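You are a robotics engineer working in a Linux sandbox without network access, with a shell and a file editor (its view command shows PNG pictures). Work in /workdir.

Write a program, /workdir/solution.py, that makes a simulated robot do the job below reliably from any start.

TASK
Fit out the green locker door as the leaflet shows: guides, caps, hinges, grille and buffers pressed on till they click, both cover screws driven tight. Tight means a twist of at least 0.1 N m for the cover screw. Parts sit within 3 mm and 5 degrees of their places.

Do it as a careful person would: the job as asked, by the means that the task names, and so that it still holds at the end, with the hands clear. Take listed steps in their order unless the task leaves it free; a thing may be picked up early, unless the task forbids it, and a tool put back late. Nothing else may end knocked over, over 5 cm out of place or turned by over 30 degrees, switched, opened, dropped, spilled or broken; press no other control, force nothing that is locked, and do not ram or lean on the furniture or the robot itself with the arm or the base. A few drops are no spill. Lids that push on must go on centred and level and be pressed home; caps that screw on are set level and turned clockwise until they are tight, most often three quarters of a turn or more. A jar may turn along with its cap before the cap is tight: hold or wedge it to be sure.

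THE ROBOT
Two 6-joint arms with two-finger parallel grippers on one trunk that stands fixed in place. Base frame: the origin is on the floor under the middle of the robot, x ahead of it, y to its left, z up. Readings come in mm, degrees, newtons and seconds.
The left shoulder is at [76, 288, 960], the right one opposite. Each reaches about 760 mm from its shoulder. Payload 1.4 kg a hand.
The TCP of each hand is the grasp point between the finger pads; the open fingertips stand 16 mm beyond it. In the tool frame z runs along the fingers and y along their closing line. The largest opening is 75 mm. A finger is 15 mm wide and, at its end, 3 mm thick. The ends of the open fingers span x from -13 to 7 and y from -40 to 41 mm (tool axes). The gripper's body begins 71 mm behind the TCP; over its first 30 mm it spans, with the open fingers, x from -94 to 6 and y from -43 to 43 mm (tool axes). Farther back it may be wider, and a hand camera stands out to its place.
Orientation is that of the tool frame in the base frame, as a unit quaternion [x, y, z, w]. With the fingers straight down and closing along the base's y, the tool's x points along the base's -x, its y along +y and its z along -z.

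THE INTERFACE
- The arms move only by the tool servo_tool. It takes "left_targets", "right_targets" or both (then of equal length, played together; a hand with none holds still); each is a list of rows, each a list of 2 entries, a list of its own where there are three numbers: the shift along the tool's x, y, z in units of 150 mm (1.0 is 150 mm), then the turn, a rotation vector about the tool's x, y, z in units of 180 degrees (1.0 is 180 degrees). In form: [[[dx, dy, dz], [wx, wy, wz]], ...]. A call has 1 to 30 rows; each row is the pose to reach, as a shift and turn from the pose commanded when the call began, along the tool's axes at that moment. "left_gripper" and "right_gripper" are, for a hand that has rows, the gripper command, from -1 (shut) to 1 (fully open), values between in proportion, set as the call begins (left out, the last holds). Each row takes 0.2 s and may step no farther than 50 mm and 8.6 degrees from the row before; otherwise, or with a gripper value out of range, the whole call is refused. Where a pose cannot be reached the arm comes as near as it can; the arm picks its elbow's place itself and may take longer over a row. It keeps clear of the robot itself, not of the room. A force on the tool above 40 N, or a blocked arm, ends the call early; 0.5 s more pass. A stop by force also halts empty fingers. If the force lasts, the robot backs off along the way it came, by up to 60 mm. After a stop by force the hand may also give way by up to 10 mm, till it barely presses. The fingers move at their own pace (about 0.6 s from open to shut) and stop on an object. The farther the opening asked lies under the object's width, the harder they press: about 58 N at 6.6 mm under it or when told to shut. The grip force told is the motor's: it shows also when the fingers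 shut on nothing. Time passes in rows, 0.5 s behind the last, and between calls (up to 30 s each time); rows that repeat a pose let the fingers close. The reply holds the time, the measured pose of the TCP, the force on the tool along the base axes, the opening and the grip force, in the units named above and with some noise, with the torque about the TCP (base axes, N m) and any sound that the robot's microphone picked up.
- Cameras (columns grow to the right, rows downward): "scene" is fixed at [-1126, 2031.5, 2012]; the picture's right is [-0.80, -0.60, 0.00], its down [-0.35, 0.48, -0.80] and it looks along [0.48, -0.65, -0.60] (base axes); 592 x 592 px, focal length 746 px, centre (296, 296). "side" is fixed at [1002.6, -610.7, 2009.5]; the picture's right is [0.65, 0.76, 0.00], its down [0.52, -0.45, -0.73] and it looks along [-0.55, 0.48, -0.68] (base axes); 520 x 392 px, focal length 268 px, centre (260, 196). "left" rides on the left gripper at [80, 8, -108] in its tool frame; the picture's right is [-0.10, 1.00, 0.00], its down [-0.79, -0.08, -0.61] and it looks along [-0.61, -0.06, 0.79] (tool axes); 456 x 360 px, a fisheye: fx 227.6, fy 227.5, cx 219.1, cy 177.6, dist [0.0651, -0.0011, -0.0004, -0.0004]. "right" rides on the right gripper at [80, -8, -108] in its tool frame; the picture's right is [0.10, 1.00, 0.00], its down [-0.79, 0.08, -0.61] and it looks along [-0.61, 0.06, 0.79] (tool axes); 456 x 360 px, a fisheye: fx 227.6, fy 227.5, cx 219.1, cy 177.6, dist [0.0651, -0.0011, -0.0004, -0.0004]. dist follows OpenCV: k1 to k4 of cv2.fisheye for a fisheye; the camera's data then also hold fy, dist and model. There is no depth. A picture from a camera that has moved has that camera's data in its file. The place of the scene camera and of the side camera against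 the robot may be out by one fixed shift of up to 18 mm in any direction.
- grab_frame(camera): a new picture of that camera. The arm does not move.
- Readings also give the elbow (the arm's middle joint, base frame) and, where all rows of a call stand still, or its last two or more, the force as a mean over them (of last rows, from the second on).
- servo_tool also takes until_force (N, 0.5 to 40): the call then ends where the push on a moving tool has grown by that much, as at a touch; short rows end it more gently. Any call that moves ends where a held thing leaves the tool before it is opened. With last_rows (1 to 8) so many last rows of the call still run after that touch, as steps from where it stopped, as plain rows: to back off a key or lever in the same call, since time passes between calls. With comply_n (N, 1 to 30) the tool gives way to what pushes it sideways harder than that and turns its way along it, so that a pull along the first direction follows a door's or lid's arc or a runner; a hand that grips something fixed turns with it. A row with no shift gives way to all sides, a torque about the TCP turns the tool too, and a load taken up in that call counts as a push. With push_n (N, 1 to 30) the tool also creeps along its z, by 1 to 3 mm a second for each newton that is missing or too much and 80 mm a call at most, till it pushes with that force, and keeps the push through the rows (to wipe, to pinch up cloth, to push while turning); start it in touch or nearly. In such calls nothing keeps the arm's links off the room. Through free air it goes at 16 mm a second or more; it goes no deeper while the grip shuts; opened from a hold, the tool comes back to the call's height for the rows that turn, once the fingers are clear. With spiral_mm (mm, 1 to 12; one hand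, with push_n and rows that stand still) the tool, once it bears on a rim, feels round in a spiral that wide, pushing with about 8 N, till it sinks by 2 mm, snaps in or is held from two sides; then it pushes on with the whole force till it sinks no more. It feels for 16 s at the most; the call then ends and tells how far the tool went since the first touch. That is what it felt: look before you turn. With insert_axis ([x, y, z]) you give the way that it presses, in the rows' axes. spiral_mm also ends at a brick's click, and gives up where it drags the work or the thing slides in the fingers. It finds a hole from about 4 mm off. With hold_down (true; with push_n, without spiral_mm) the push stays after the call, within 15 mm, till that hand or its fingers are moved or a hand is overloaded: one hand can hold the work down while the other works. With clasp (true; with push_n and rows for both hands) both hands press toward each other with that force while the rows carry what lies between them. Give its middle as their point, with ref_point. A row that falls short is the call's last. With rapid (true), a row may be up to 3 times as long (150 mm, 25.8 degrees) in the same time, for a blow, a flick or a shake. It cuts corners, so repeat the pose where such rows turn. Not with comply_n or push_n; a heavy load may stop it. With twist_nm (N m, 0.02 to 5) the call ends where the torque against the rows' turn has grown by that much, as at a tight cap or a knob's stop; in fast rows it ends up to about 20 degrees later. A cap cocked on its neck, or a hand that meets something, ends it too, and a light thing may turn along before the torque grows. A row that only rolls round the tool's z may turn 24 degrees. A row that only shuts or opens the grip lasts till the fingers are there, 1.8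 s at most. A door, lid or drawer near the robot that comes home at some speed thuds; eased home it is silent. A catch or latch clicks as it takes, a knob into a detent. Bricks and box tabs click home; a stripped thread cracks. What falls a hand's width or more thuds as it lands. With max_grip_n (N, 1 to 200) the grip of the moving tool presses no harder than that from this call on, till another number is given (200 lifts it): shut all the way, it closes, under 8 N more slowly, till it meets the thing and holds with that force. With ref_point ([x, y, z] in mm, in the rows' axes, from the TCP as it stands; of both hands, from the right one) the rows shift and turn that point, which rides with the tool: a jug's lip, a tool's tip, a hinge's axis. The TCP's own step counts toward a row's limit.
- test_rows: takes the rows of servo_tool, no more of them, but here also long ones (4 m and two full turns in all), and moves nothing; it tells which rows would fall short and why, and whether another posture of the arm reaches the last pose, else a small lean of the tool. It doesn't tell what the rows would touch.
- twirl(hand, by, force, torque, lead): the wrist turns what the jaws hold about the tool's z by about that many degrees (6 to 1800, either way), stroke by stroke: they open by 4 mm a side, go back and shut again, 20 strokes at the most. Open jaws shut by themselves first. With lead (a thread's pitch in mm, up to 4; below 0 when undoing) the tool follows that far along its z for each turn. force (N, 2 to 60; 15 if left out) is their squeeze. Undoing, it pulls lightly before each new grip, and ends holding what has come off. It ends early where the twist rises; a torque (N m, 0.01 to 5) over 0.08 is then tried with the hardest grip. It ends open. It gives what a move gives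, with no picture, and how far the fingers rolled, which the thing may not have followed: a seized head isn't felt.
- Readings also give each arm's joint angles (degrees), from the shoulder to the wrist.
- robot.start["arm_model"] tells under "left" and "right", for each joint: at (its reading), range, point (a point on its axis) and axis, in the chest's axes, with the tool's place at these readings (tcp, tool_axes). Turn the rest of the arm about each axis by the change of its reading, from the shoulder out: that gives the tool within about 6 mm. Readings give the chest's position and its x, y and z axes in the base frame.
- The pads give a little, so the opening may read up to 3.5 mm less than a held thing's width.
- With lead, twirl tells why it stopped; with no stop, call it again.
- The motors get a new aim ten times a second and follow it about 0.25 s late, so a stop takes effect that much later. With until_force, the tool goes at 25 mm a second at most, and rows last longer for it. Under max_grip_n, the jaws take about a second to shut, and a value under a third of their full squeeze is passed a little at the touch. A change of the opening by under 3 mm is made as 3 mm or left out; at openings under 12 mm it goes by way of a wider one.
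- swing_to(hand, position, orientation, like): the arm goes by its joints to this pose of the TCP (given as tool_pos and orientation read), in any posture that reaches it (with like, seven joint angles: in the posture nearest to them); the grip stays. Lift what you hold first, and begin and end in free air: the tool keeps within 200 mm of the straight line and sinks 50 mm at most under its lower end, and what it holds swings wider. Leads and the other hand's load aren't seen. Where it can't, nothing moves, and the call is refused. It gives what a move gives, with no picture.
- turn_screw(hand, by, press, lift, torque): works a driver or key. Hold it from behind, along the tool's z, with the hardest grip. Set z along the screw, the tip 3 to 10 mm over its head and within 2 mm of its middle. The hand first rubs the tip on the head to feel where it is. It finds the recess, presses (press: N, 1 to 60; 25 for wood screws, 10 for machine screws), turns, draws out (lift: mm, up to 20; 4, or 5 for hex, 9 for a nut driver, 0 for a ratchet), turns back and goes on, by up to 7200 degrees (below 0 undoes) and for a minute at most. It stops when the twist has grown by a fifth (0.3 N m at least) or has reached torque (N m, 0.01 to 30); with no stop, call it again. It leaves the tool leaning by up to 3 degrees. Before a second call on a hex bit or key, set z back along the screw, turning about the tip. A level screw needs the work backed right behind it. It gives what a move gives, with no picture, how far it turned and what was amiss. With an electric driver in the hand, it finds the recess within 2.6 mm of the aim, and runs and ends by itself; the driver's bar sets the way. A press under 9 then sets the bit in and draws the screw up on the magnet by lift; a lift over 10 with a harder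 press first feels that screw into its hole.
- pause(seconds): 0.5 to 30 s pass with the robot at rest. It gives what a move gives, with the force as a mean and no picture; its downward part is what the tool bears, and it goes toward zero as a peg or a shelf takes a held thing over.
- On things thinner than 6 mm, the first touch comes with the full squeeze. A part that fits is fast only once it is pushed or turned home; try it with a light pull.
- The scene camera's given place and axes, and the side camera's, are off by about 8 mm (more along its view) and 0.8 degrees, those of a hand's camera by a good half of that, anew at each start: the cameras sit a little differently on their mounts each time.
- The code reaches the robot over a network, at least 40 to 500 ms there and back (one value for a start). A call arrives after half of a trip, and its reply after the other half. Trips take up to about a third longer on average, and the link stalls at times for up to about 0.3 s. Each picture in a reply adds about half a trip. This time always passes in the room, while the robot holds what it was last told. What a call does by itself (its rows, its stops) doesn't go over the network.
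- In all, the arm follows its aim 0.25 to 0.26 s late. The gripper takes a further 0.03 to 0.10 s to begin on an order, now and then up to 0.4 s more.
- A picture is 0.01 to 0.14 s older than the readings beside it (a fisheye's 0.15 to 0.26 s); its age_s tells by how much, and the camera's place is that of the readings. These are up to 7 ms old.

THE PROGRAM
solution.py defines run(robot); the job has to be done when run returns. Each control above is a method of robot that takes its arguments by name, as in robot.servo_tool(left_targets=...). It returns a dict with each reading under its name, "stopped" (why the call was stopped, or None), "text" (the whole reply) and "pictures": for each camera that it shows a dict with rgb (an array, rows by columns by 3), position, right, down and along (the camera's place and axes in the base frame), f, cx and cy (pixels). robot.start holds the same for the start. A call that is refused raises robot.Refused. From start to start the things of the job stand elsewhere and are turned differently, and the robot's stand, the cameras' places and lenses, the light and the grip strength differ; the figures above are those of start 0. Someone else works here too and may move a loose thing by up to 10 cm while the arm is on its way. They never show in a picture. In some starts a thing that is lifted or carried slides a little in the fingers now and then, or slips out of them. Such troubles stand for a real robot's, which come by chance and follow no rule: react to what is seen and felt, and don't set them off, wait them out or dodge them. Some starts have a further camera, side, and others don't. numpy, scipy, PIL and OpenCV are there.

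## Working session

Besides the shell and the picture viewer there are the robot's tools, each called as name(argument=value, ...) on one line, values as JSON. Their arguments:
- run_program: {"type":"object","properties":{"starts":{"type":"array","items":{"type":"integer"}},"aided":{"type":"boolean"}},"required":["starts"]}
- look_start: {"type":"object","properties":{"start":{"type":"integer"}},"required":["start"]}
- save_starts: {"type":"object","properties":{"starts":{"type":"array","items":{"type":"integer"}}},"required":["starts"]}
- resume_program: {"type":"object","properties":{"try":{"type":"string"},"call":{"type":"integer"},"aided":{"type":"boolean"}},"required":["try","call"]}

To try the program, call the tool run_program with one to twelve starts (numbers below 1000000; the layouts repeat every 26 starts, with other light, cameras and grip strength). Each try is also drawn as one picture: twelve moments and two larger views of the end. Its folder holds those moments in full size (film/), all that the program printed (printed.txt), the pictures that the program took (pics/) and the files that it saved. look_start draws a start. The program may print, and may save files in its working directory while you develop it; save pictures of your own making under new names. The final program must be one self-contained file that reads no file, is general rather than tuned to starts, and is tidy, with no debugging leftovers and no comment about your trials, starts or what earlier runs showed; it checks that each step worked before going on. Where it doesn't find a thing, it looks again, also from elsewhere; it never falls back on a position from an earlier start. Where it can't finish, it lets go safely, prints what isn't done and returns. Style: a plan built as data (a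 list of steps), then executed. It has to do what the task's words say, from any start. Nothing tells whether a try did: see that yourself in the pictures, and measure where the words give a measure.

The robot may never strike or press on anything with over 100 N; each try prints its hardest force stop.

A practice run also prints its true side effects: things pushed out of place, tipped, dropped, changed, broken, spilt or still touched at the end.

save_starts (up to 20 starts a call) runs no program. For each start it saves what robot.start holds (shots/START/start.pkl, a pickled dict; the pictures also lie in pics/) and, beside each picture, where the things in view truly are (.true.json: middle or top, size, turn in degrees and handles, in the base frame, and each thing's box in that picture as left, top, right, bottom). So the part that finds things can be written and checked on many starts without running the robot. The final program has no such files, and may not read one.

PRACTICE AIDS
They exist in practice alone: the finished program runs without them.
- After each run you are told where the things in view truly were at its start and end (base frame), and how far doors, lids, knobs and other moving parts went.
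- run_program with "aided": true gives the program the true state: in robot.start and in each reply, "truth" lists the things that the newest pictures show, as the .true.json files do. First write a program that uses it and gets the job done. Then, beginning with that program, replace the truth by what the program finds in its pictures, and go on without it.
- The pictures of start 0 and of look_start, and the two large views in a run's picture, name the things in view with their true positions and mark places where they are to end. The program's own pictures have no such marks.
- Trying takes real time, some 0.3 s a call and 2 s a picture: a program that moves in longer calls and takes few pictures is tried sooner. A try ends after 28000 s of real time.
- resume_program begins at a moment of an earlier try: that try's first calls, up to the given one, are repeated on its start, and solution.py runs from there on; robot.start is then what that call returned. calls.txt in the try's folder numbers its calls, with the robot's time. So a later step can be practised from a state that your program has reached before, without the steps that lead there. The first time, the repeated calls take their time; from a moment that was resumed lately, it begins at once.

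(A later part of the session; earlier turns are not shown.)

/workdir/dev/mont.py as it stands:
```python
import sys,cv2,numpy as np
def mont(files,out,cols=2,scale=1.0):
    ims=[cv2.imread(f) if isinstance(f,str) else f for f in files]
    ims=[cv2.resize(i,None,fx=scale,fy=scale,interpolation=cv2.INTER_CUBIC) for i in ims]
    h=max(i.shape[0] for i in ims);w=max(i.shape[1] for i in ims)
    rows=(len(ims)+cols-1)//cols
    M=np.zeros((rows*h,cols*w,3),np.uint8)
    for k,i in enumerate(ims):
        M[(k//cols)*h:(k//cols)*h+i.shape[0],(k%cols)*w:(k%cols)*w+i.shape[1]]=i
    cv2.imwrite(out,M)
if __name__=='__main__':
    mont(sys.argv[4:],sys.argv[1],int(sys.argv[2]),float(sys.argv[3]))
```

```bash
cd /workdir; python3 - <<'E'
import sys,glob; sys.path.insert(0,'dev')
from mont import *
fs=sorted(glob.glob('runs/006_start9/pics/*t.png'))[2:]
def g(i):
    im=cv2.imread(fs[i])[::-1,::-1][100:].copy(); cv2.putText(im,str(i),(3,15),0,.5,(0,0,255),1); return im
mont([g(i) for i in range(0,8)],'v/a.png',2,2)
mont([g(i) for i in range(8,16)],'v/b.png',2,2)
mont([g(i) for i in range(21,29)],'v/c.png',2,2)
mont([g(i) for i in range(29,35)],'v/d.png',2,2)
print(len(fs))
E
```

```text
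41
```

View /workdir/v/a.png

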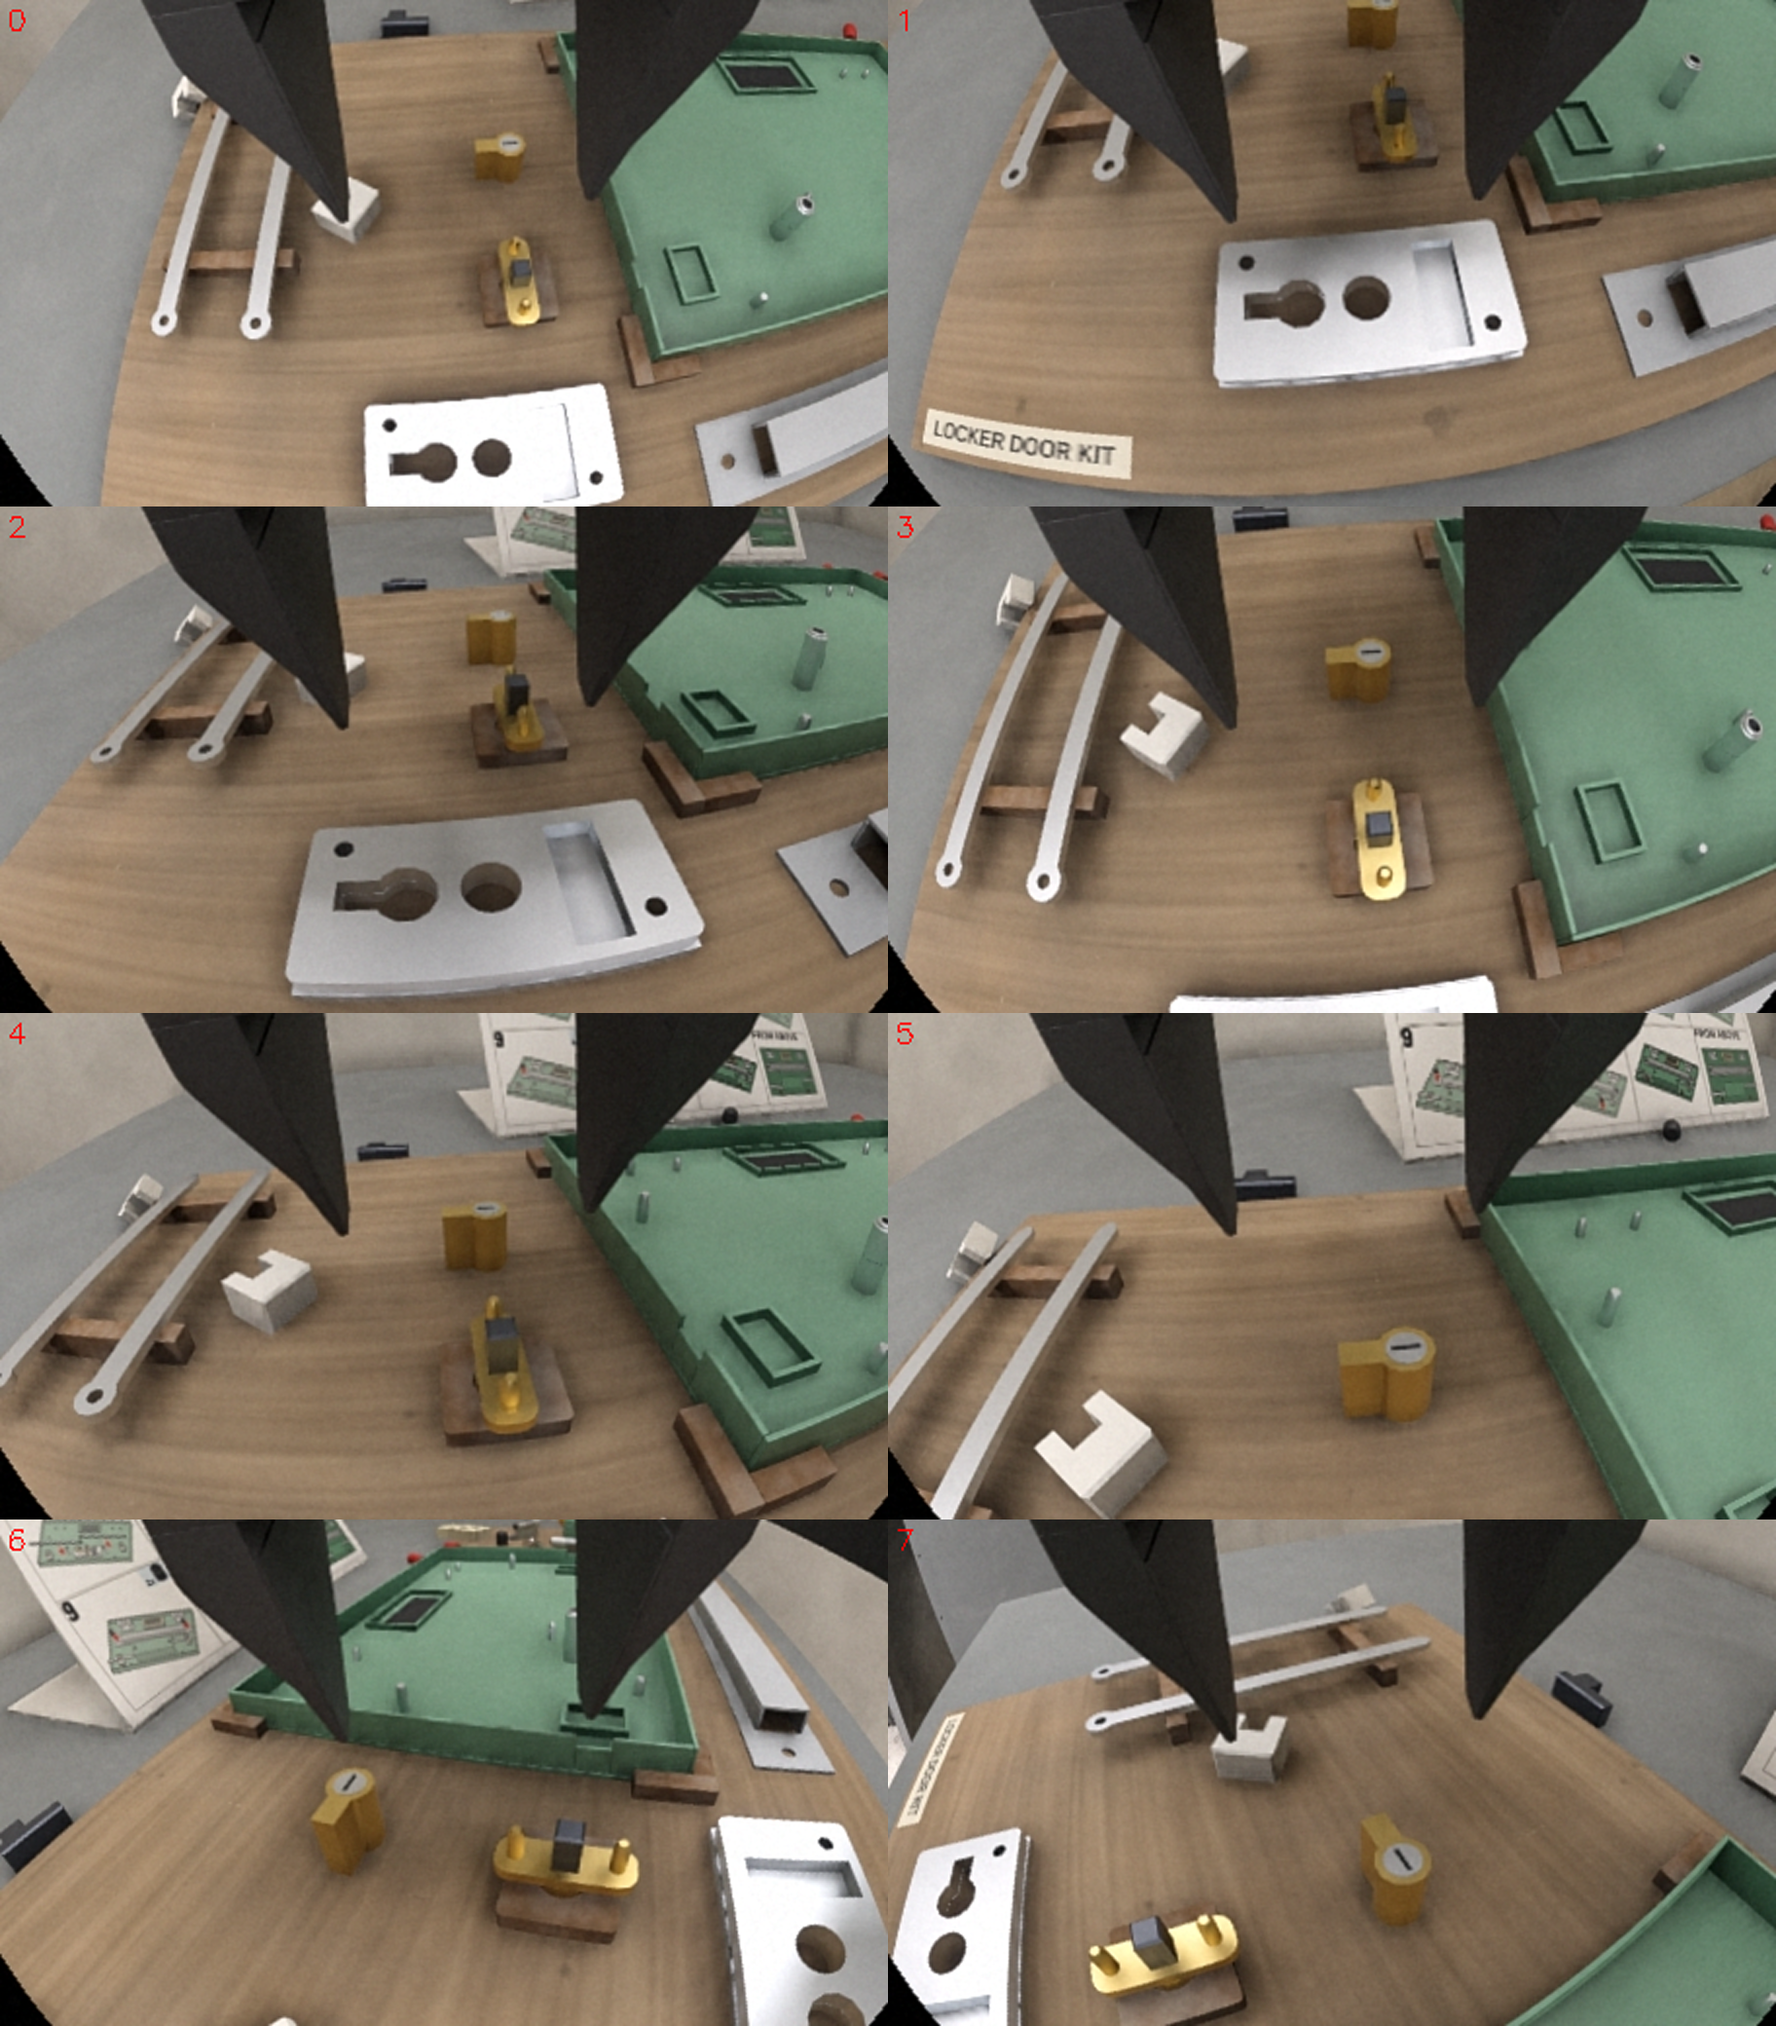

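View /workdir/v/b.png

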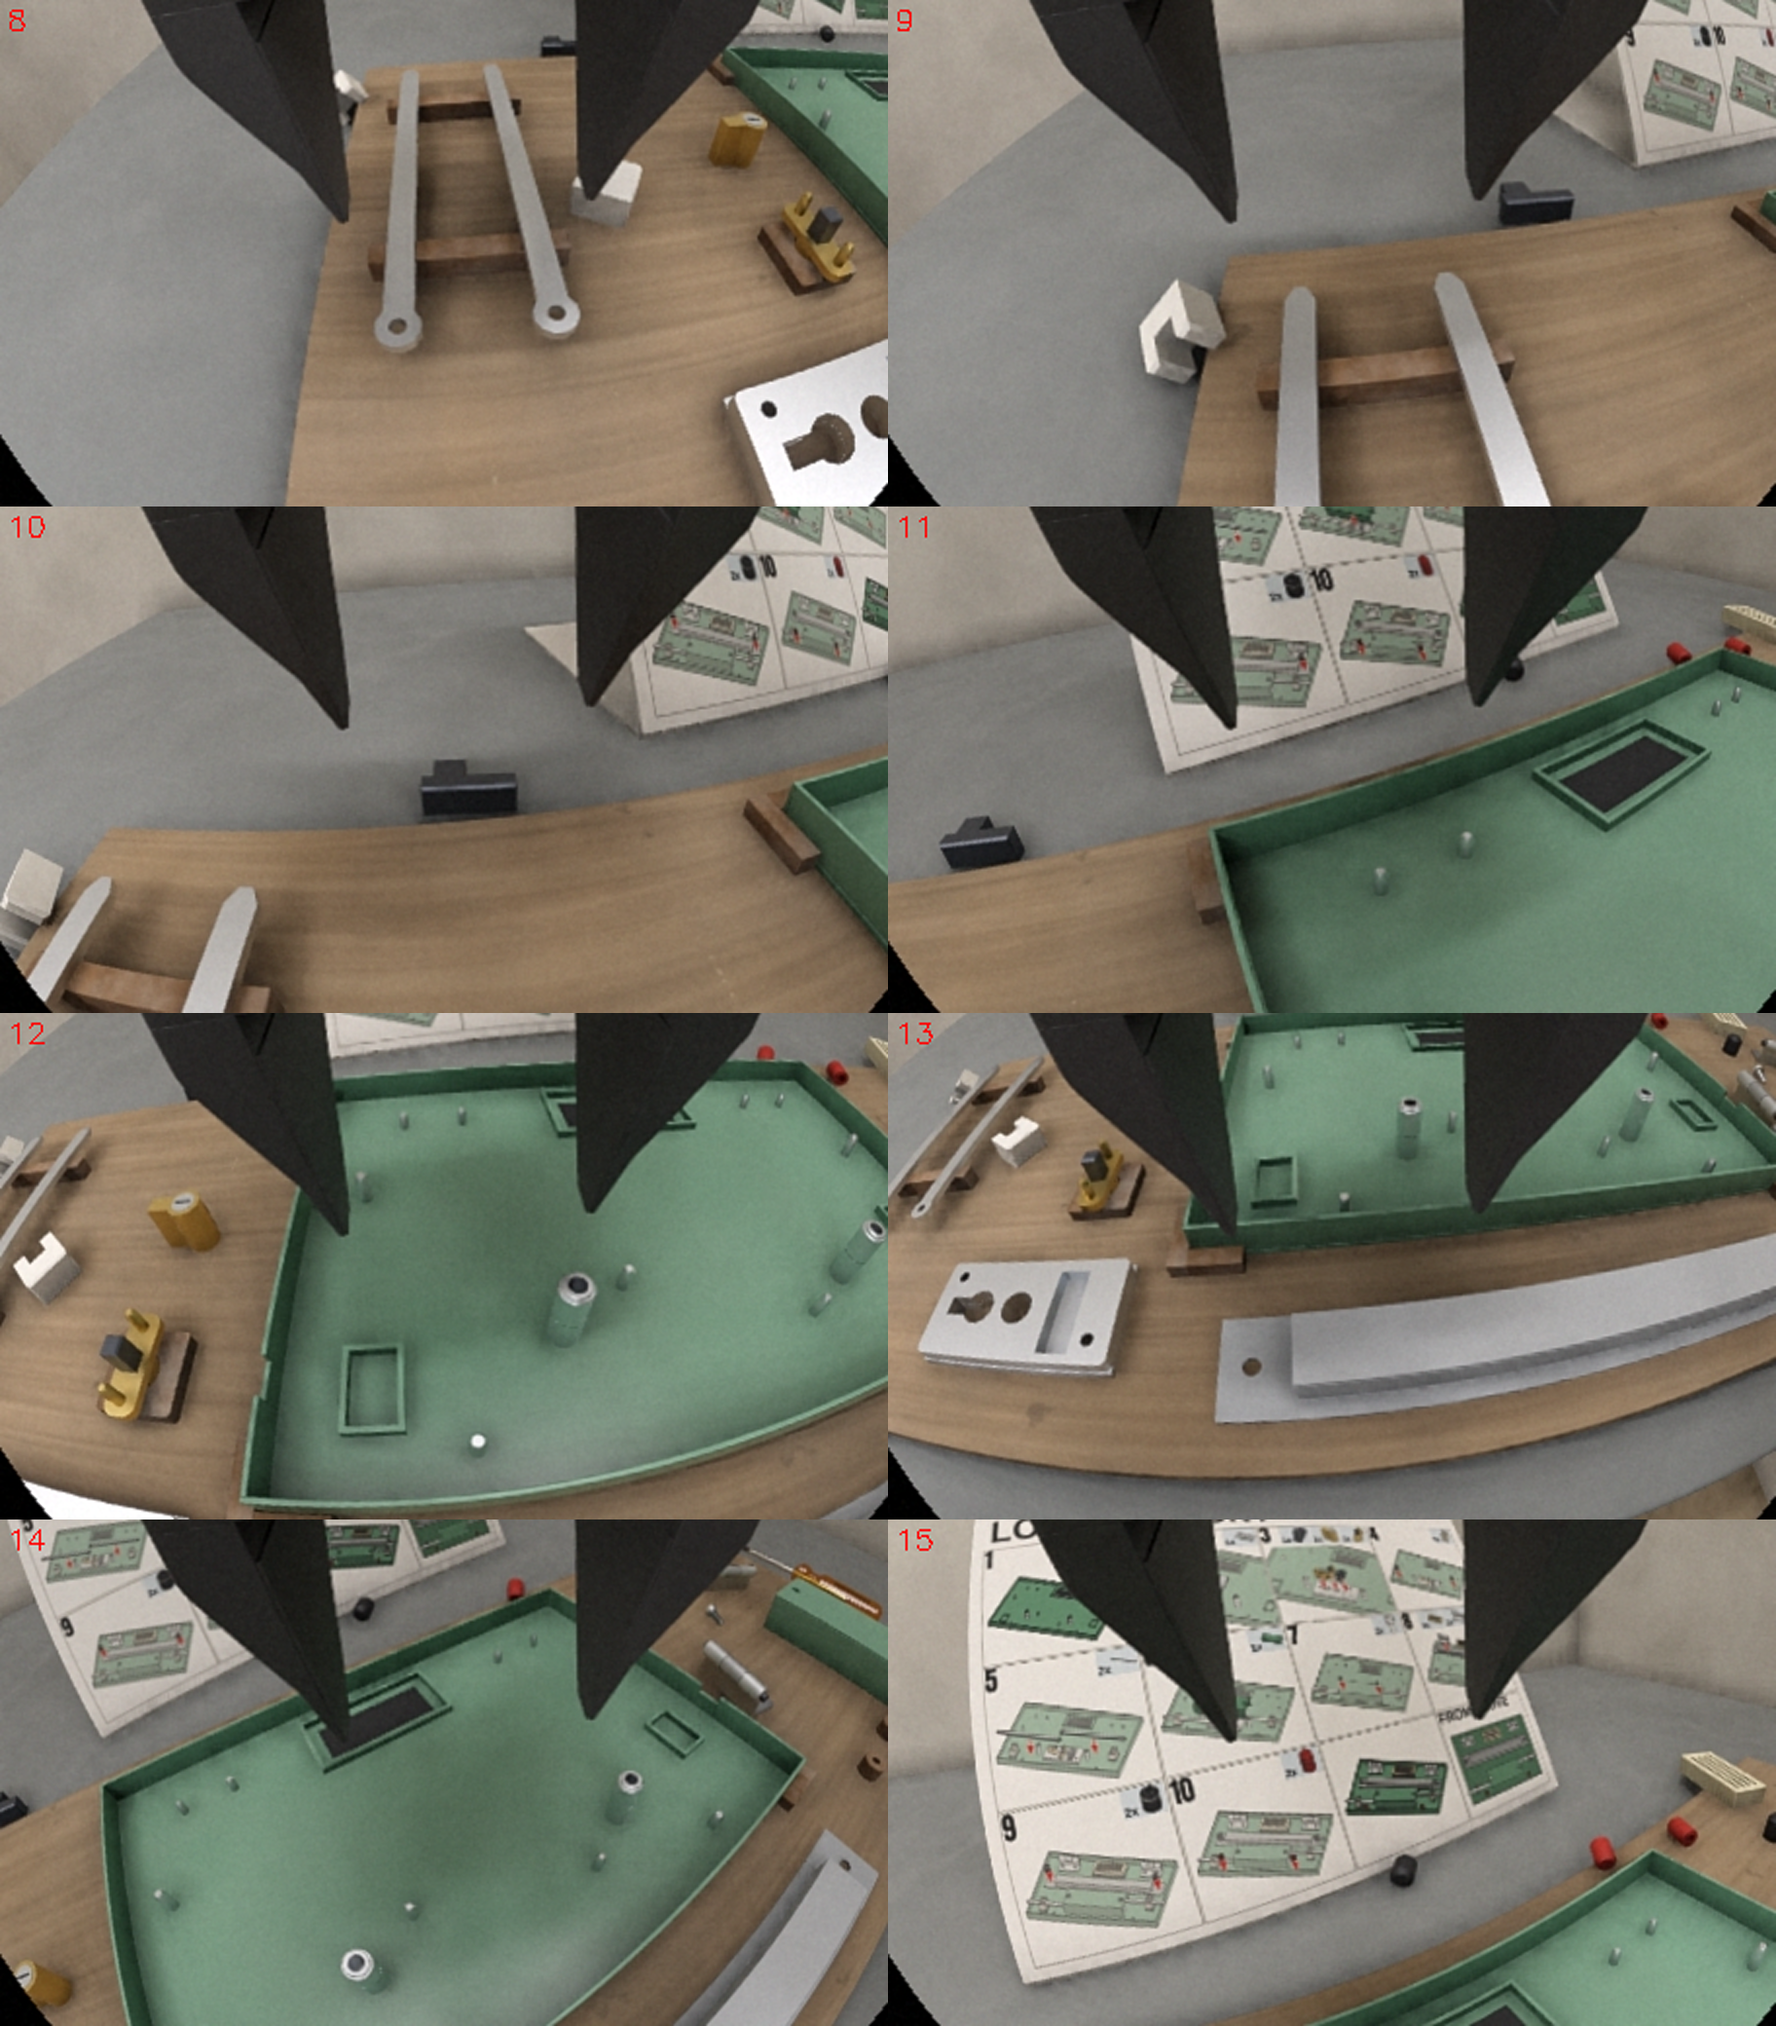

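View /workdir/v/c.png

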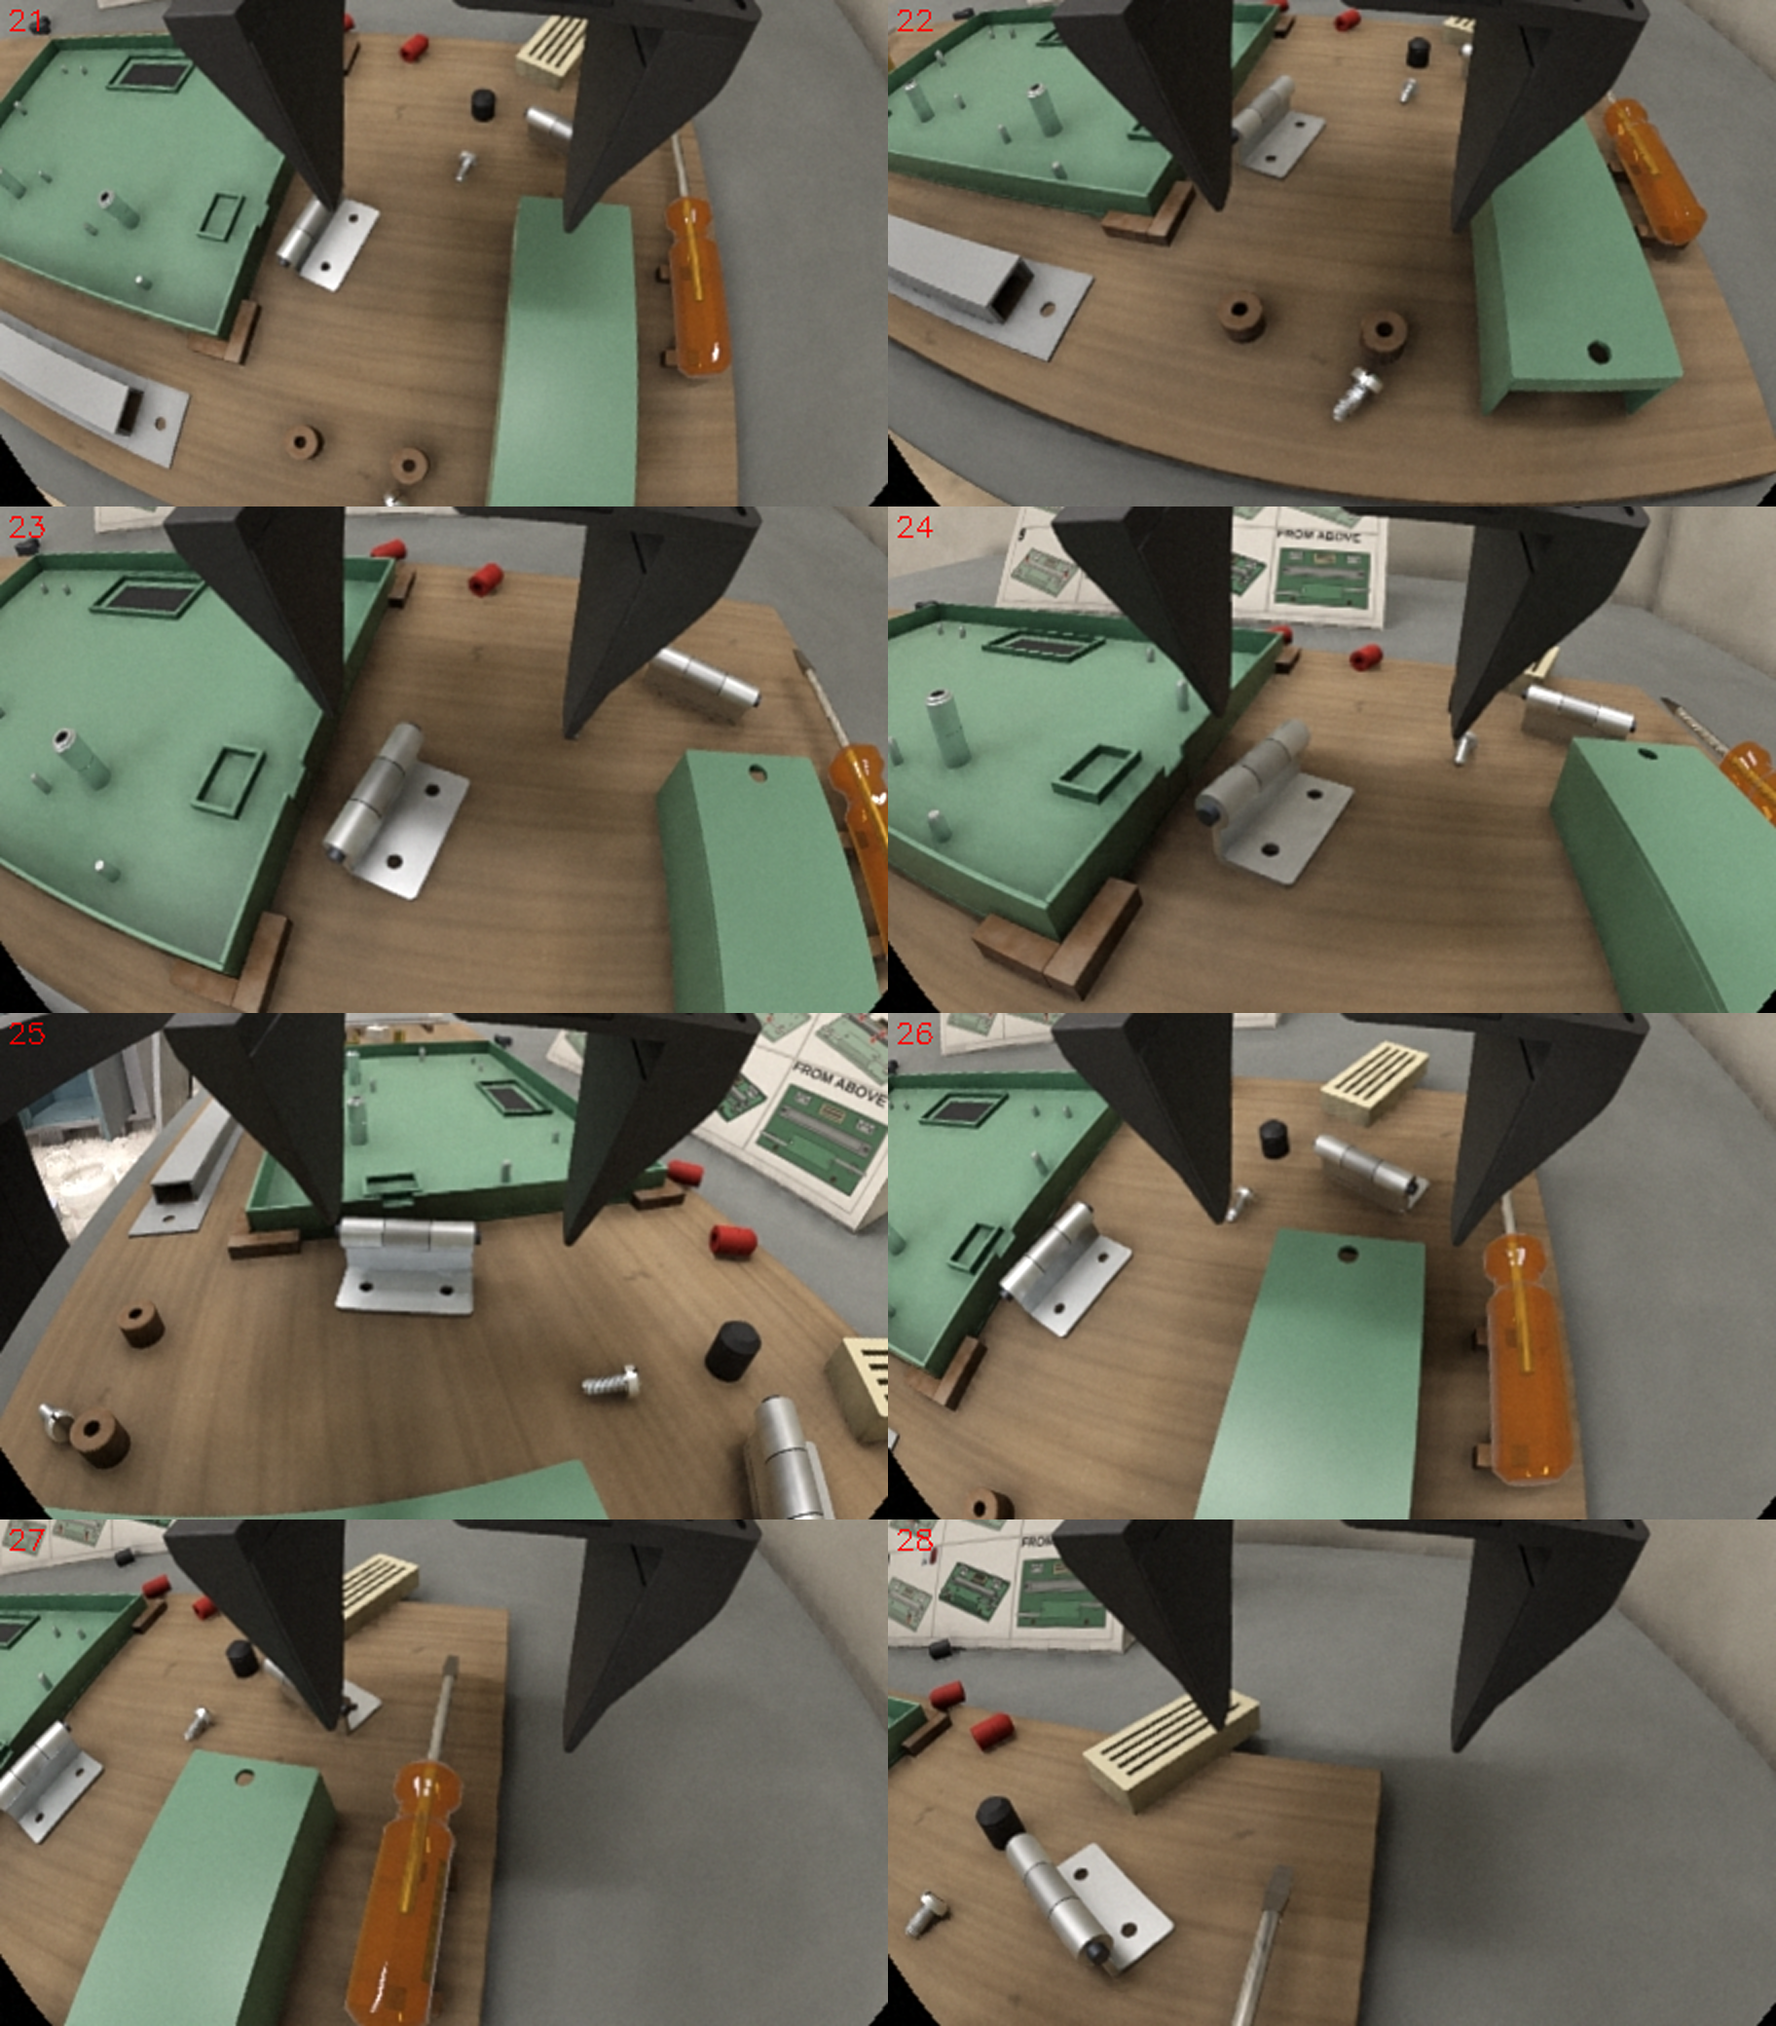

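View /workdir/v/d.png

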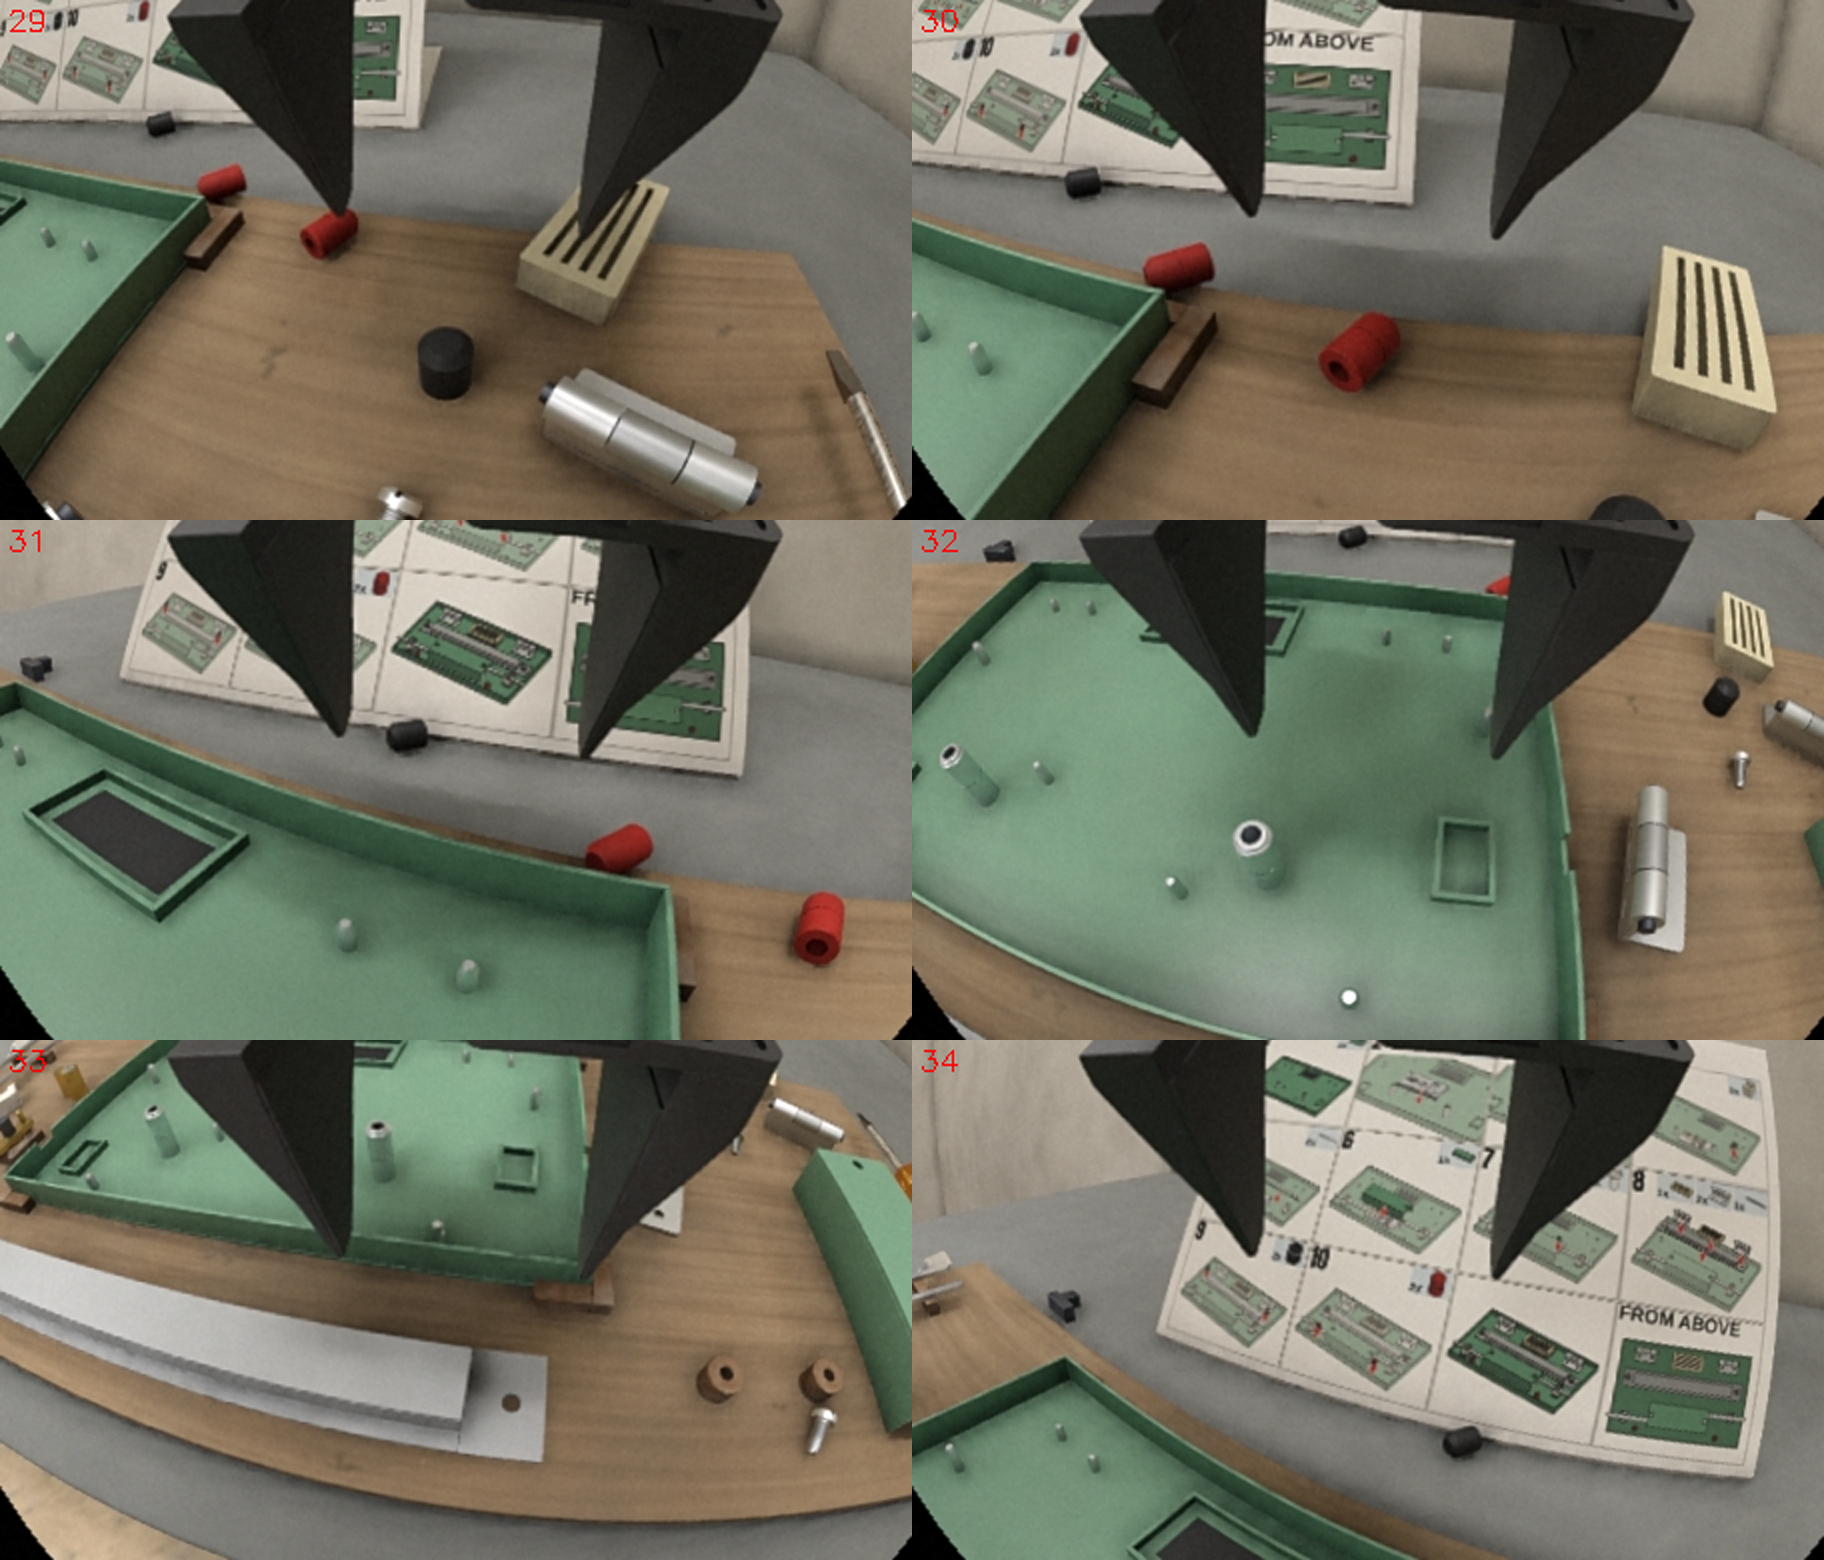

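```bash
cd /workdir; python3 - <<'E'
import sys,glob; sys.path.insert(0,'dev')
from mont import *
fs=sorted(glob.glob('runs/006_start9/pics/*t.png'))[2:]
def g(i):
    im=cv2.imread(fs[i])[::-1,::-1][120:,40:420].copy(); cv2.putText(im,str(i),(3,15),0,.5,(0,0,255),1); return im
mont([g(i) for i in (17,19,36,38,40,37)],'v/a.png',2,2.5)
E
```

```text
(no output)
```

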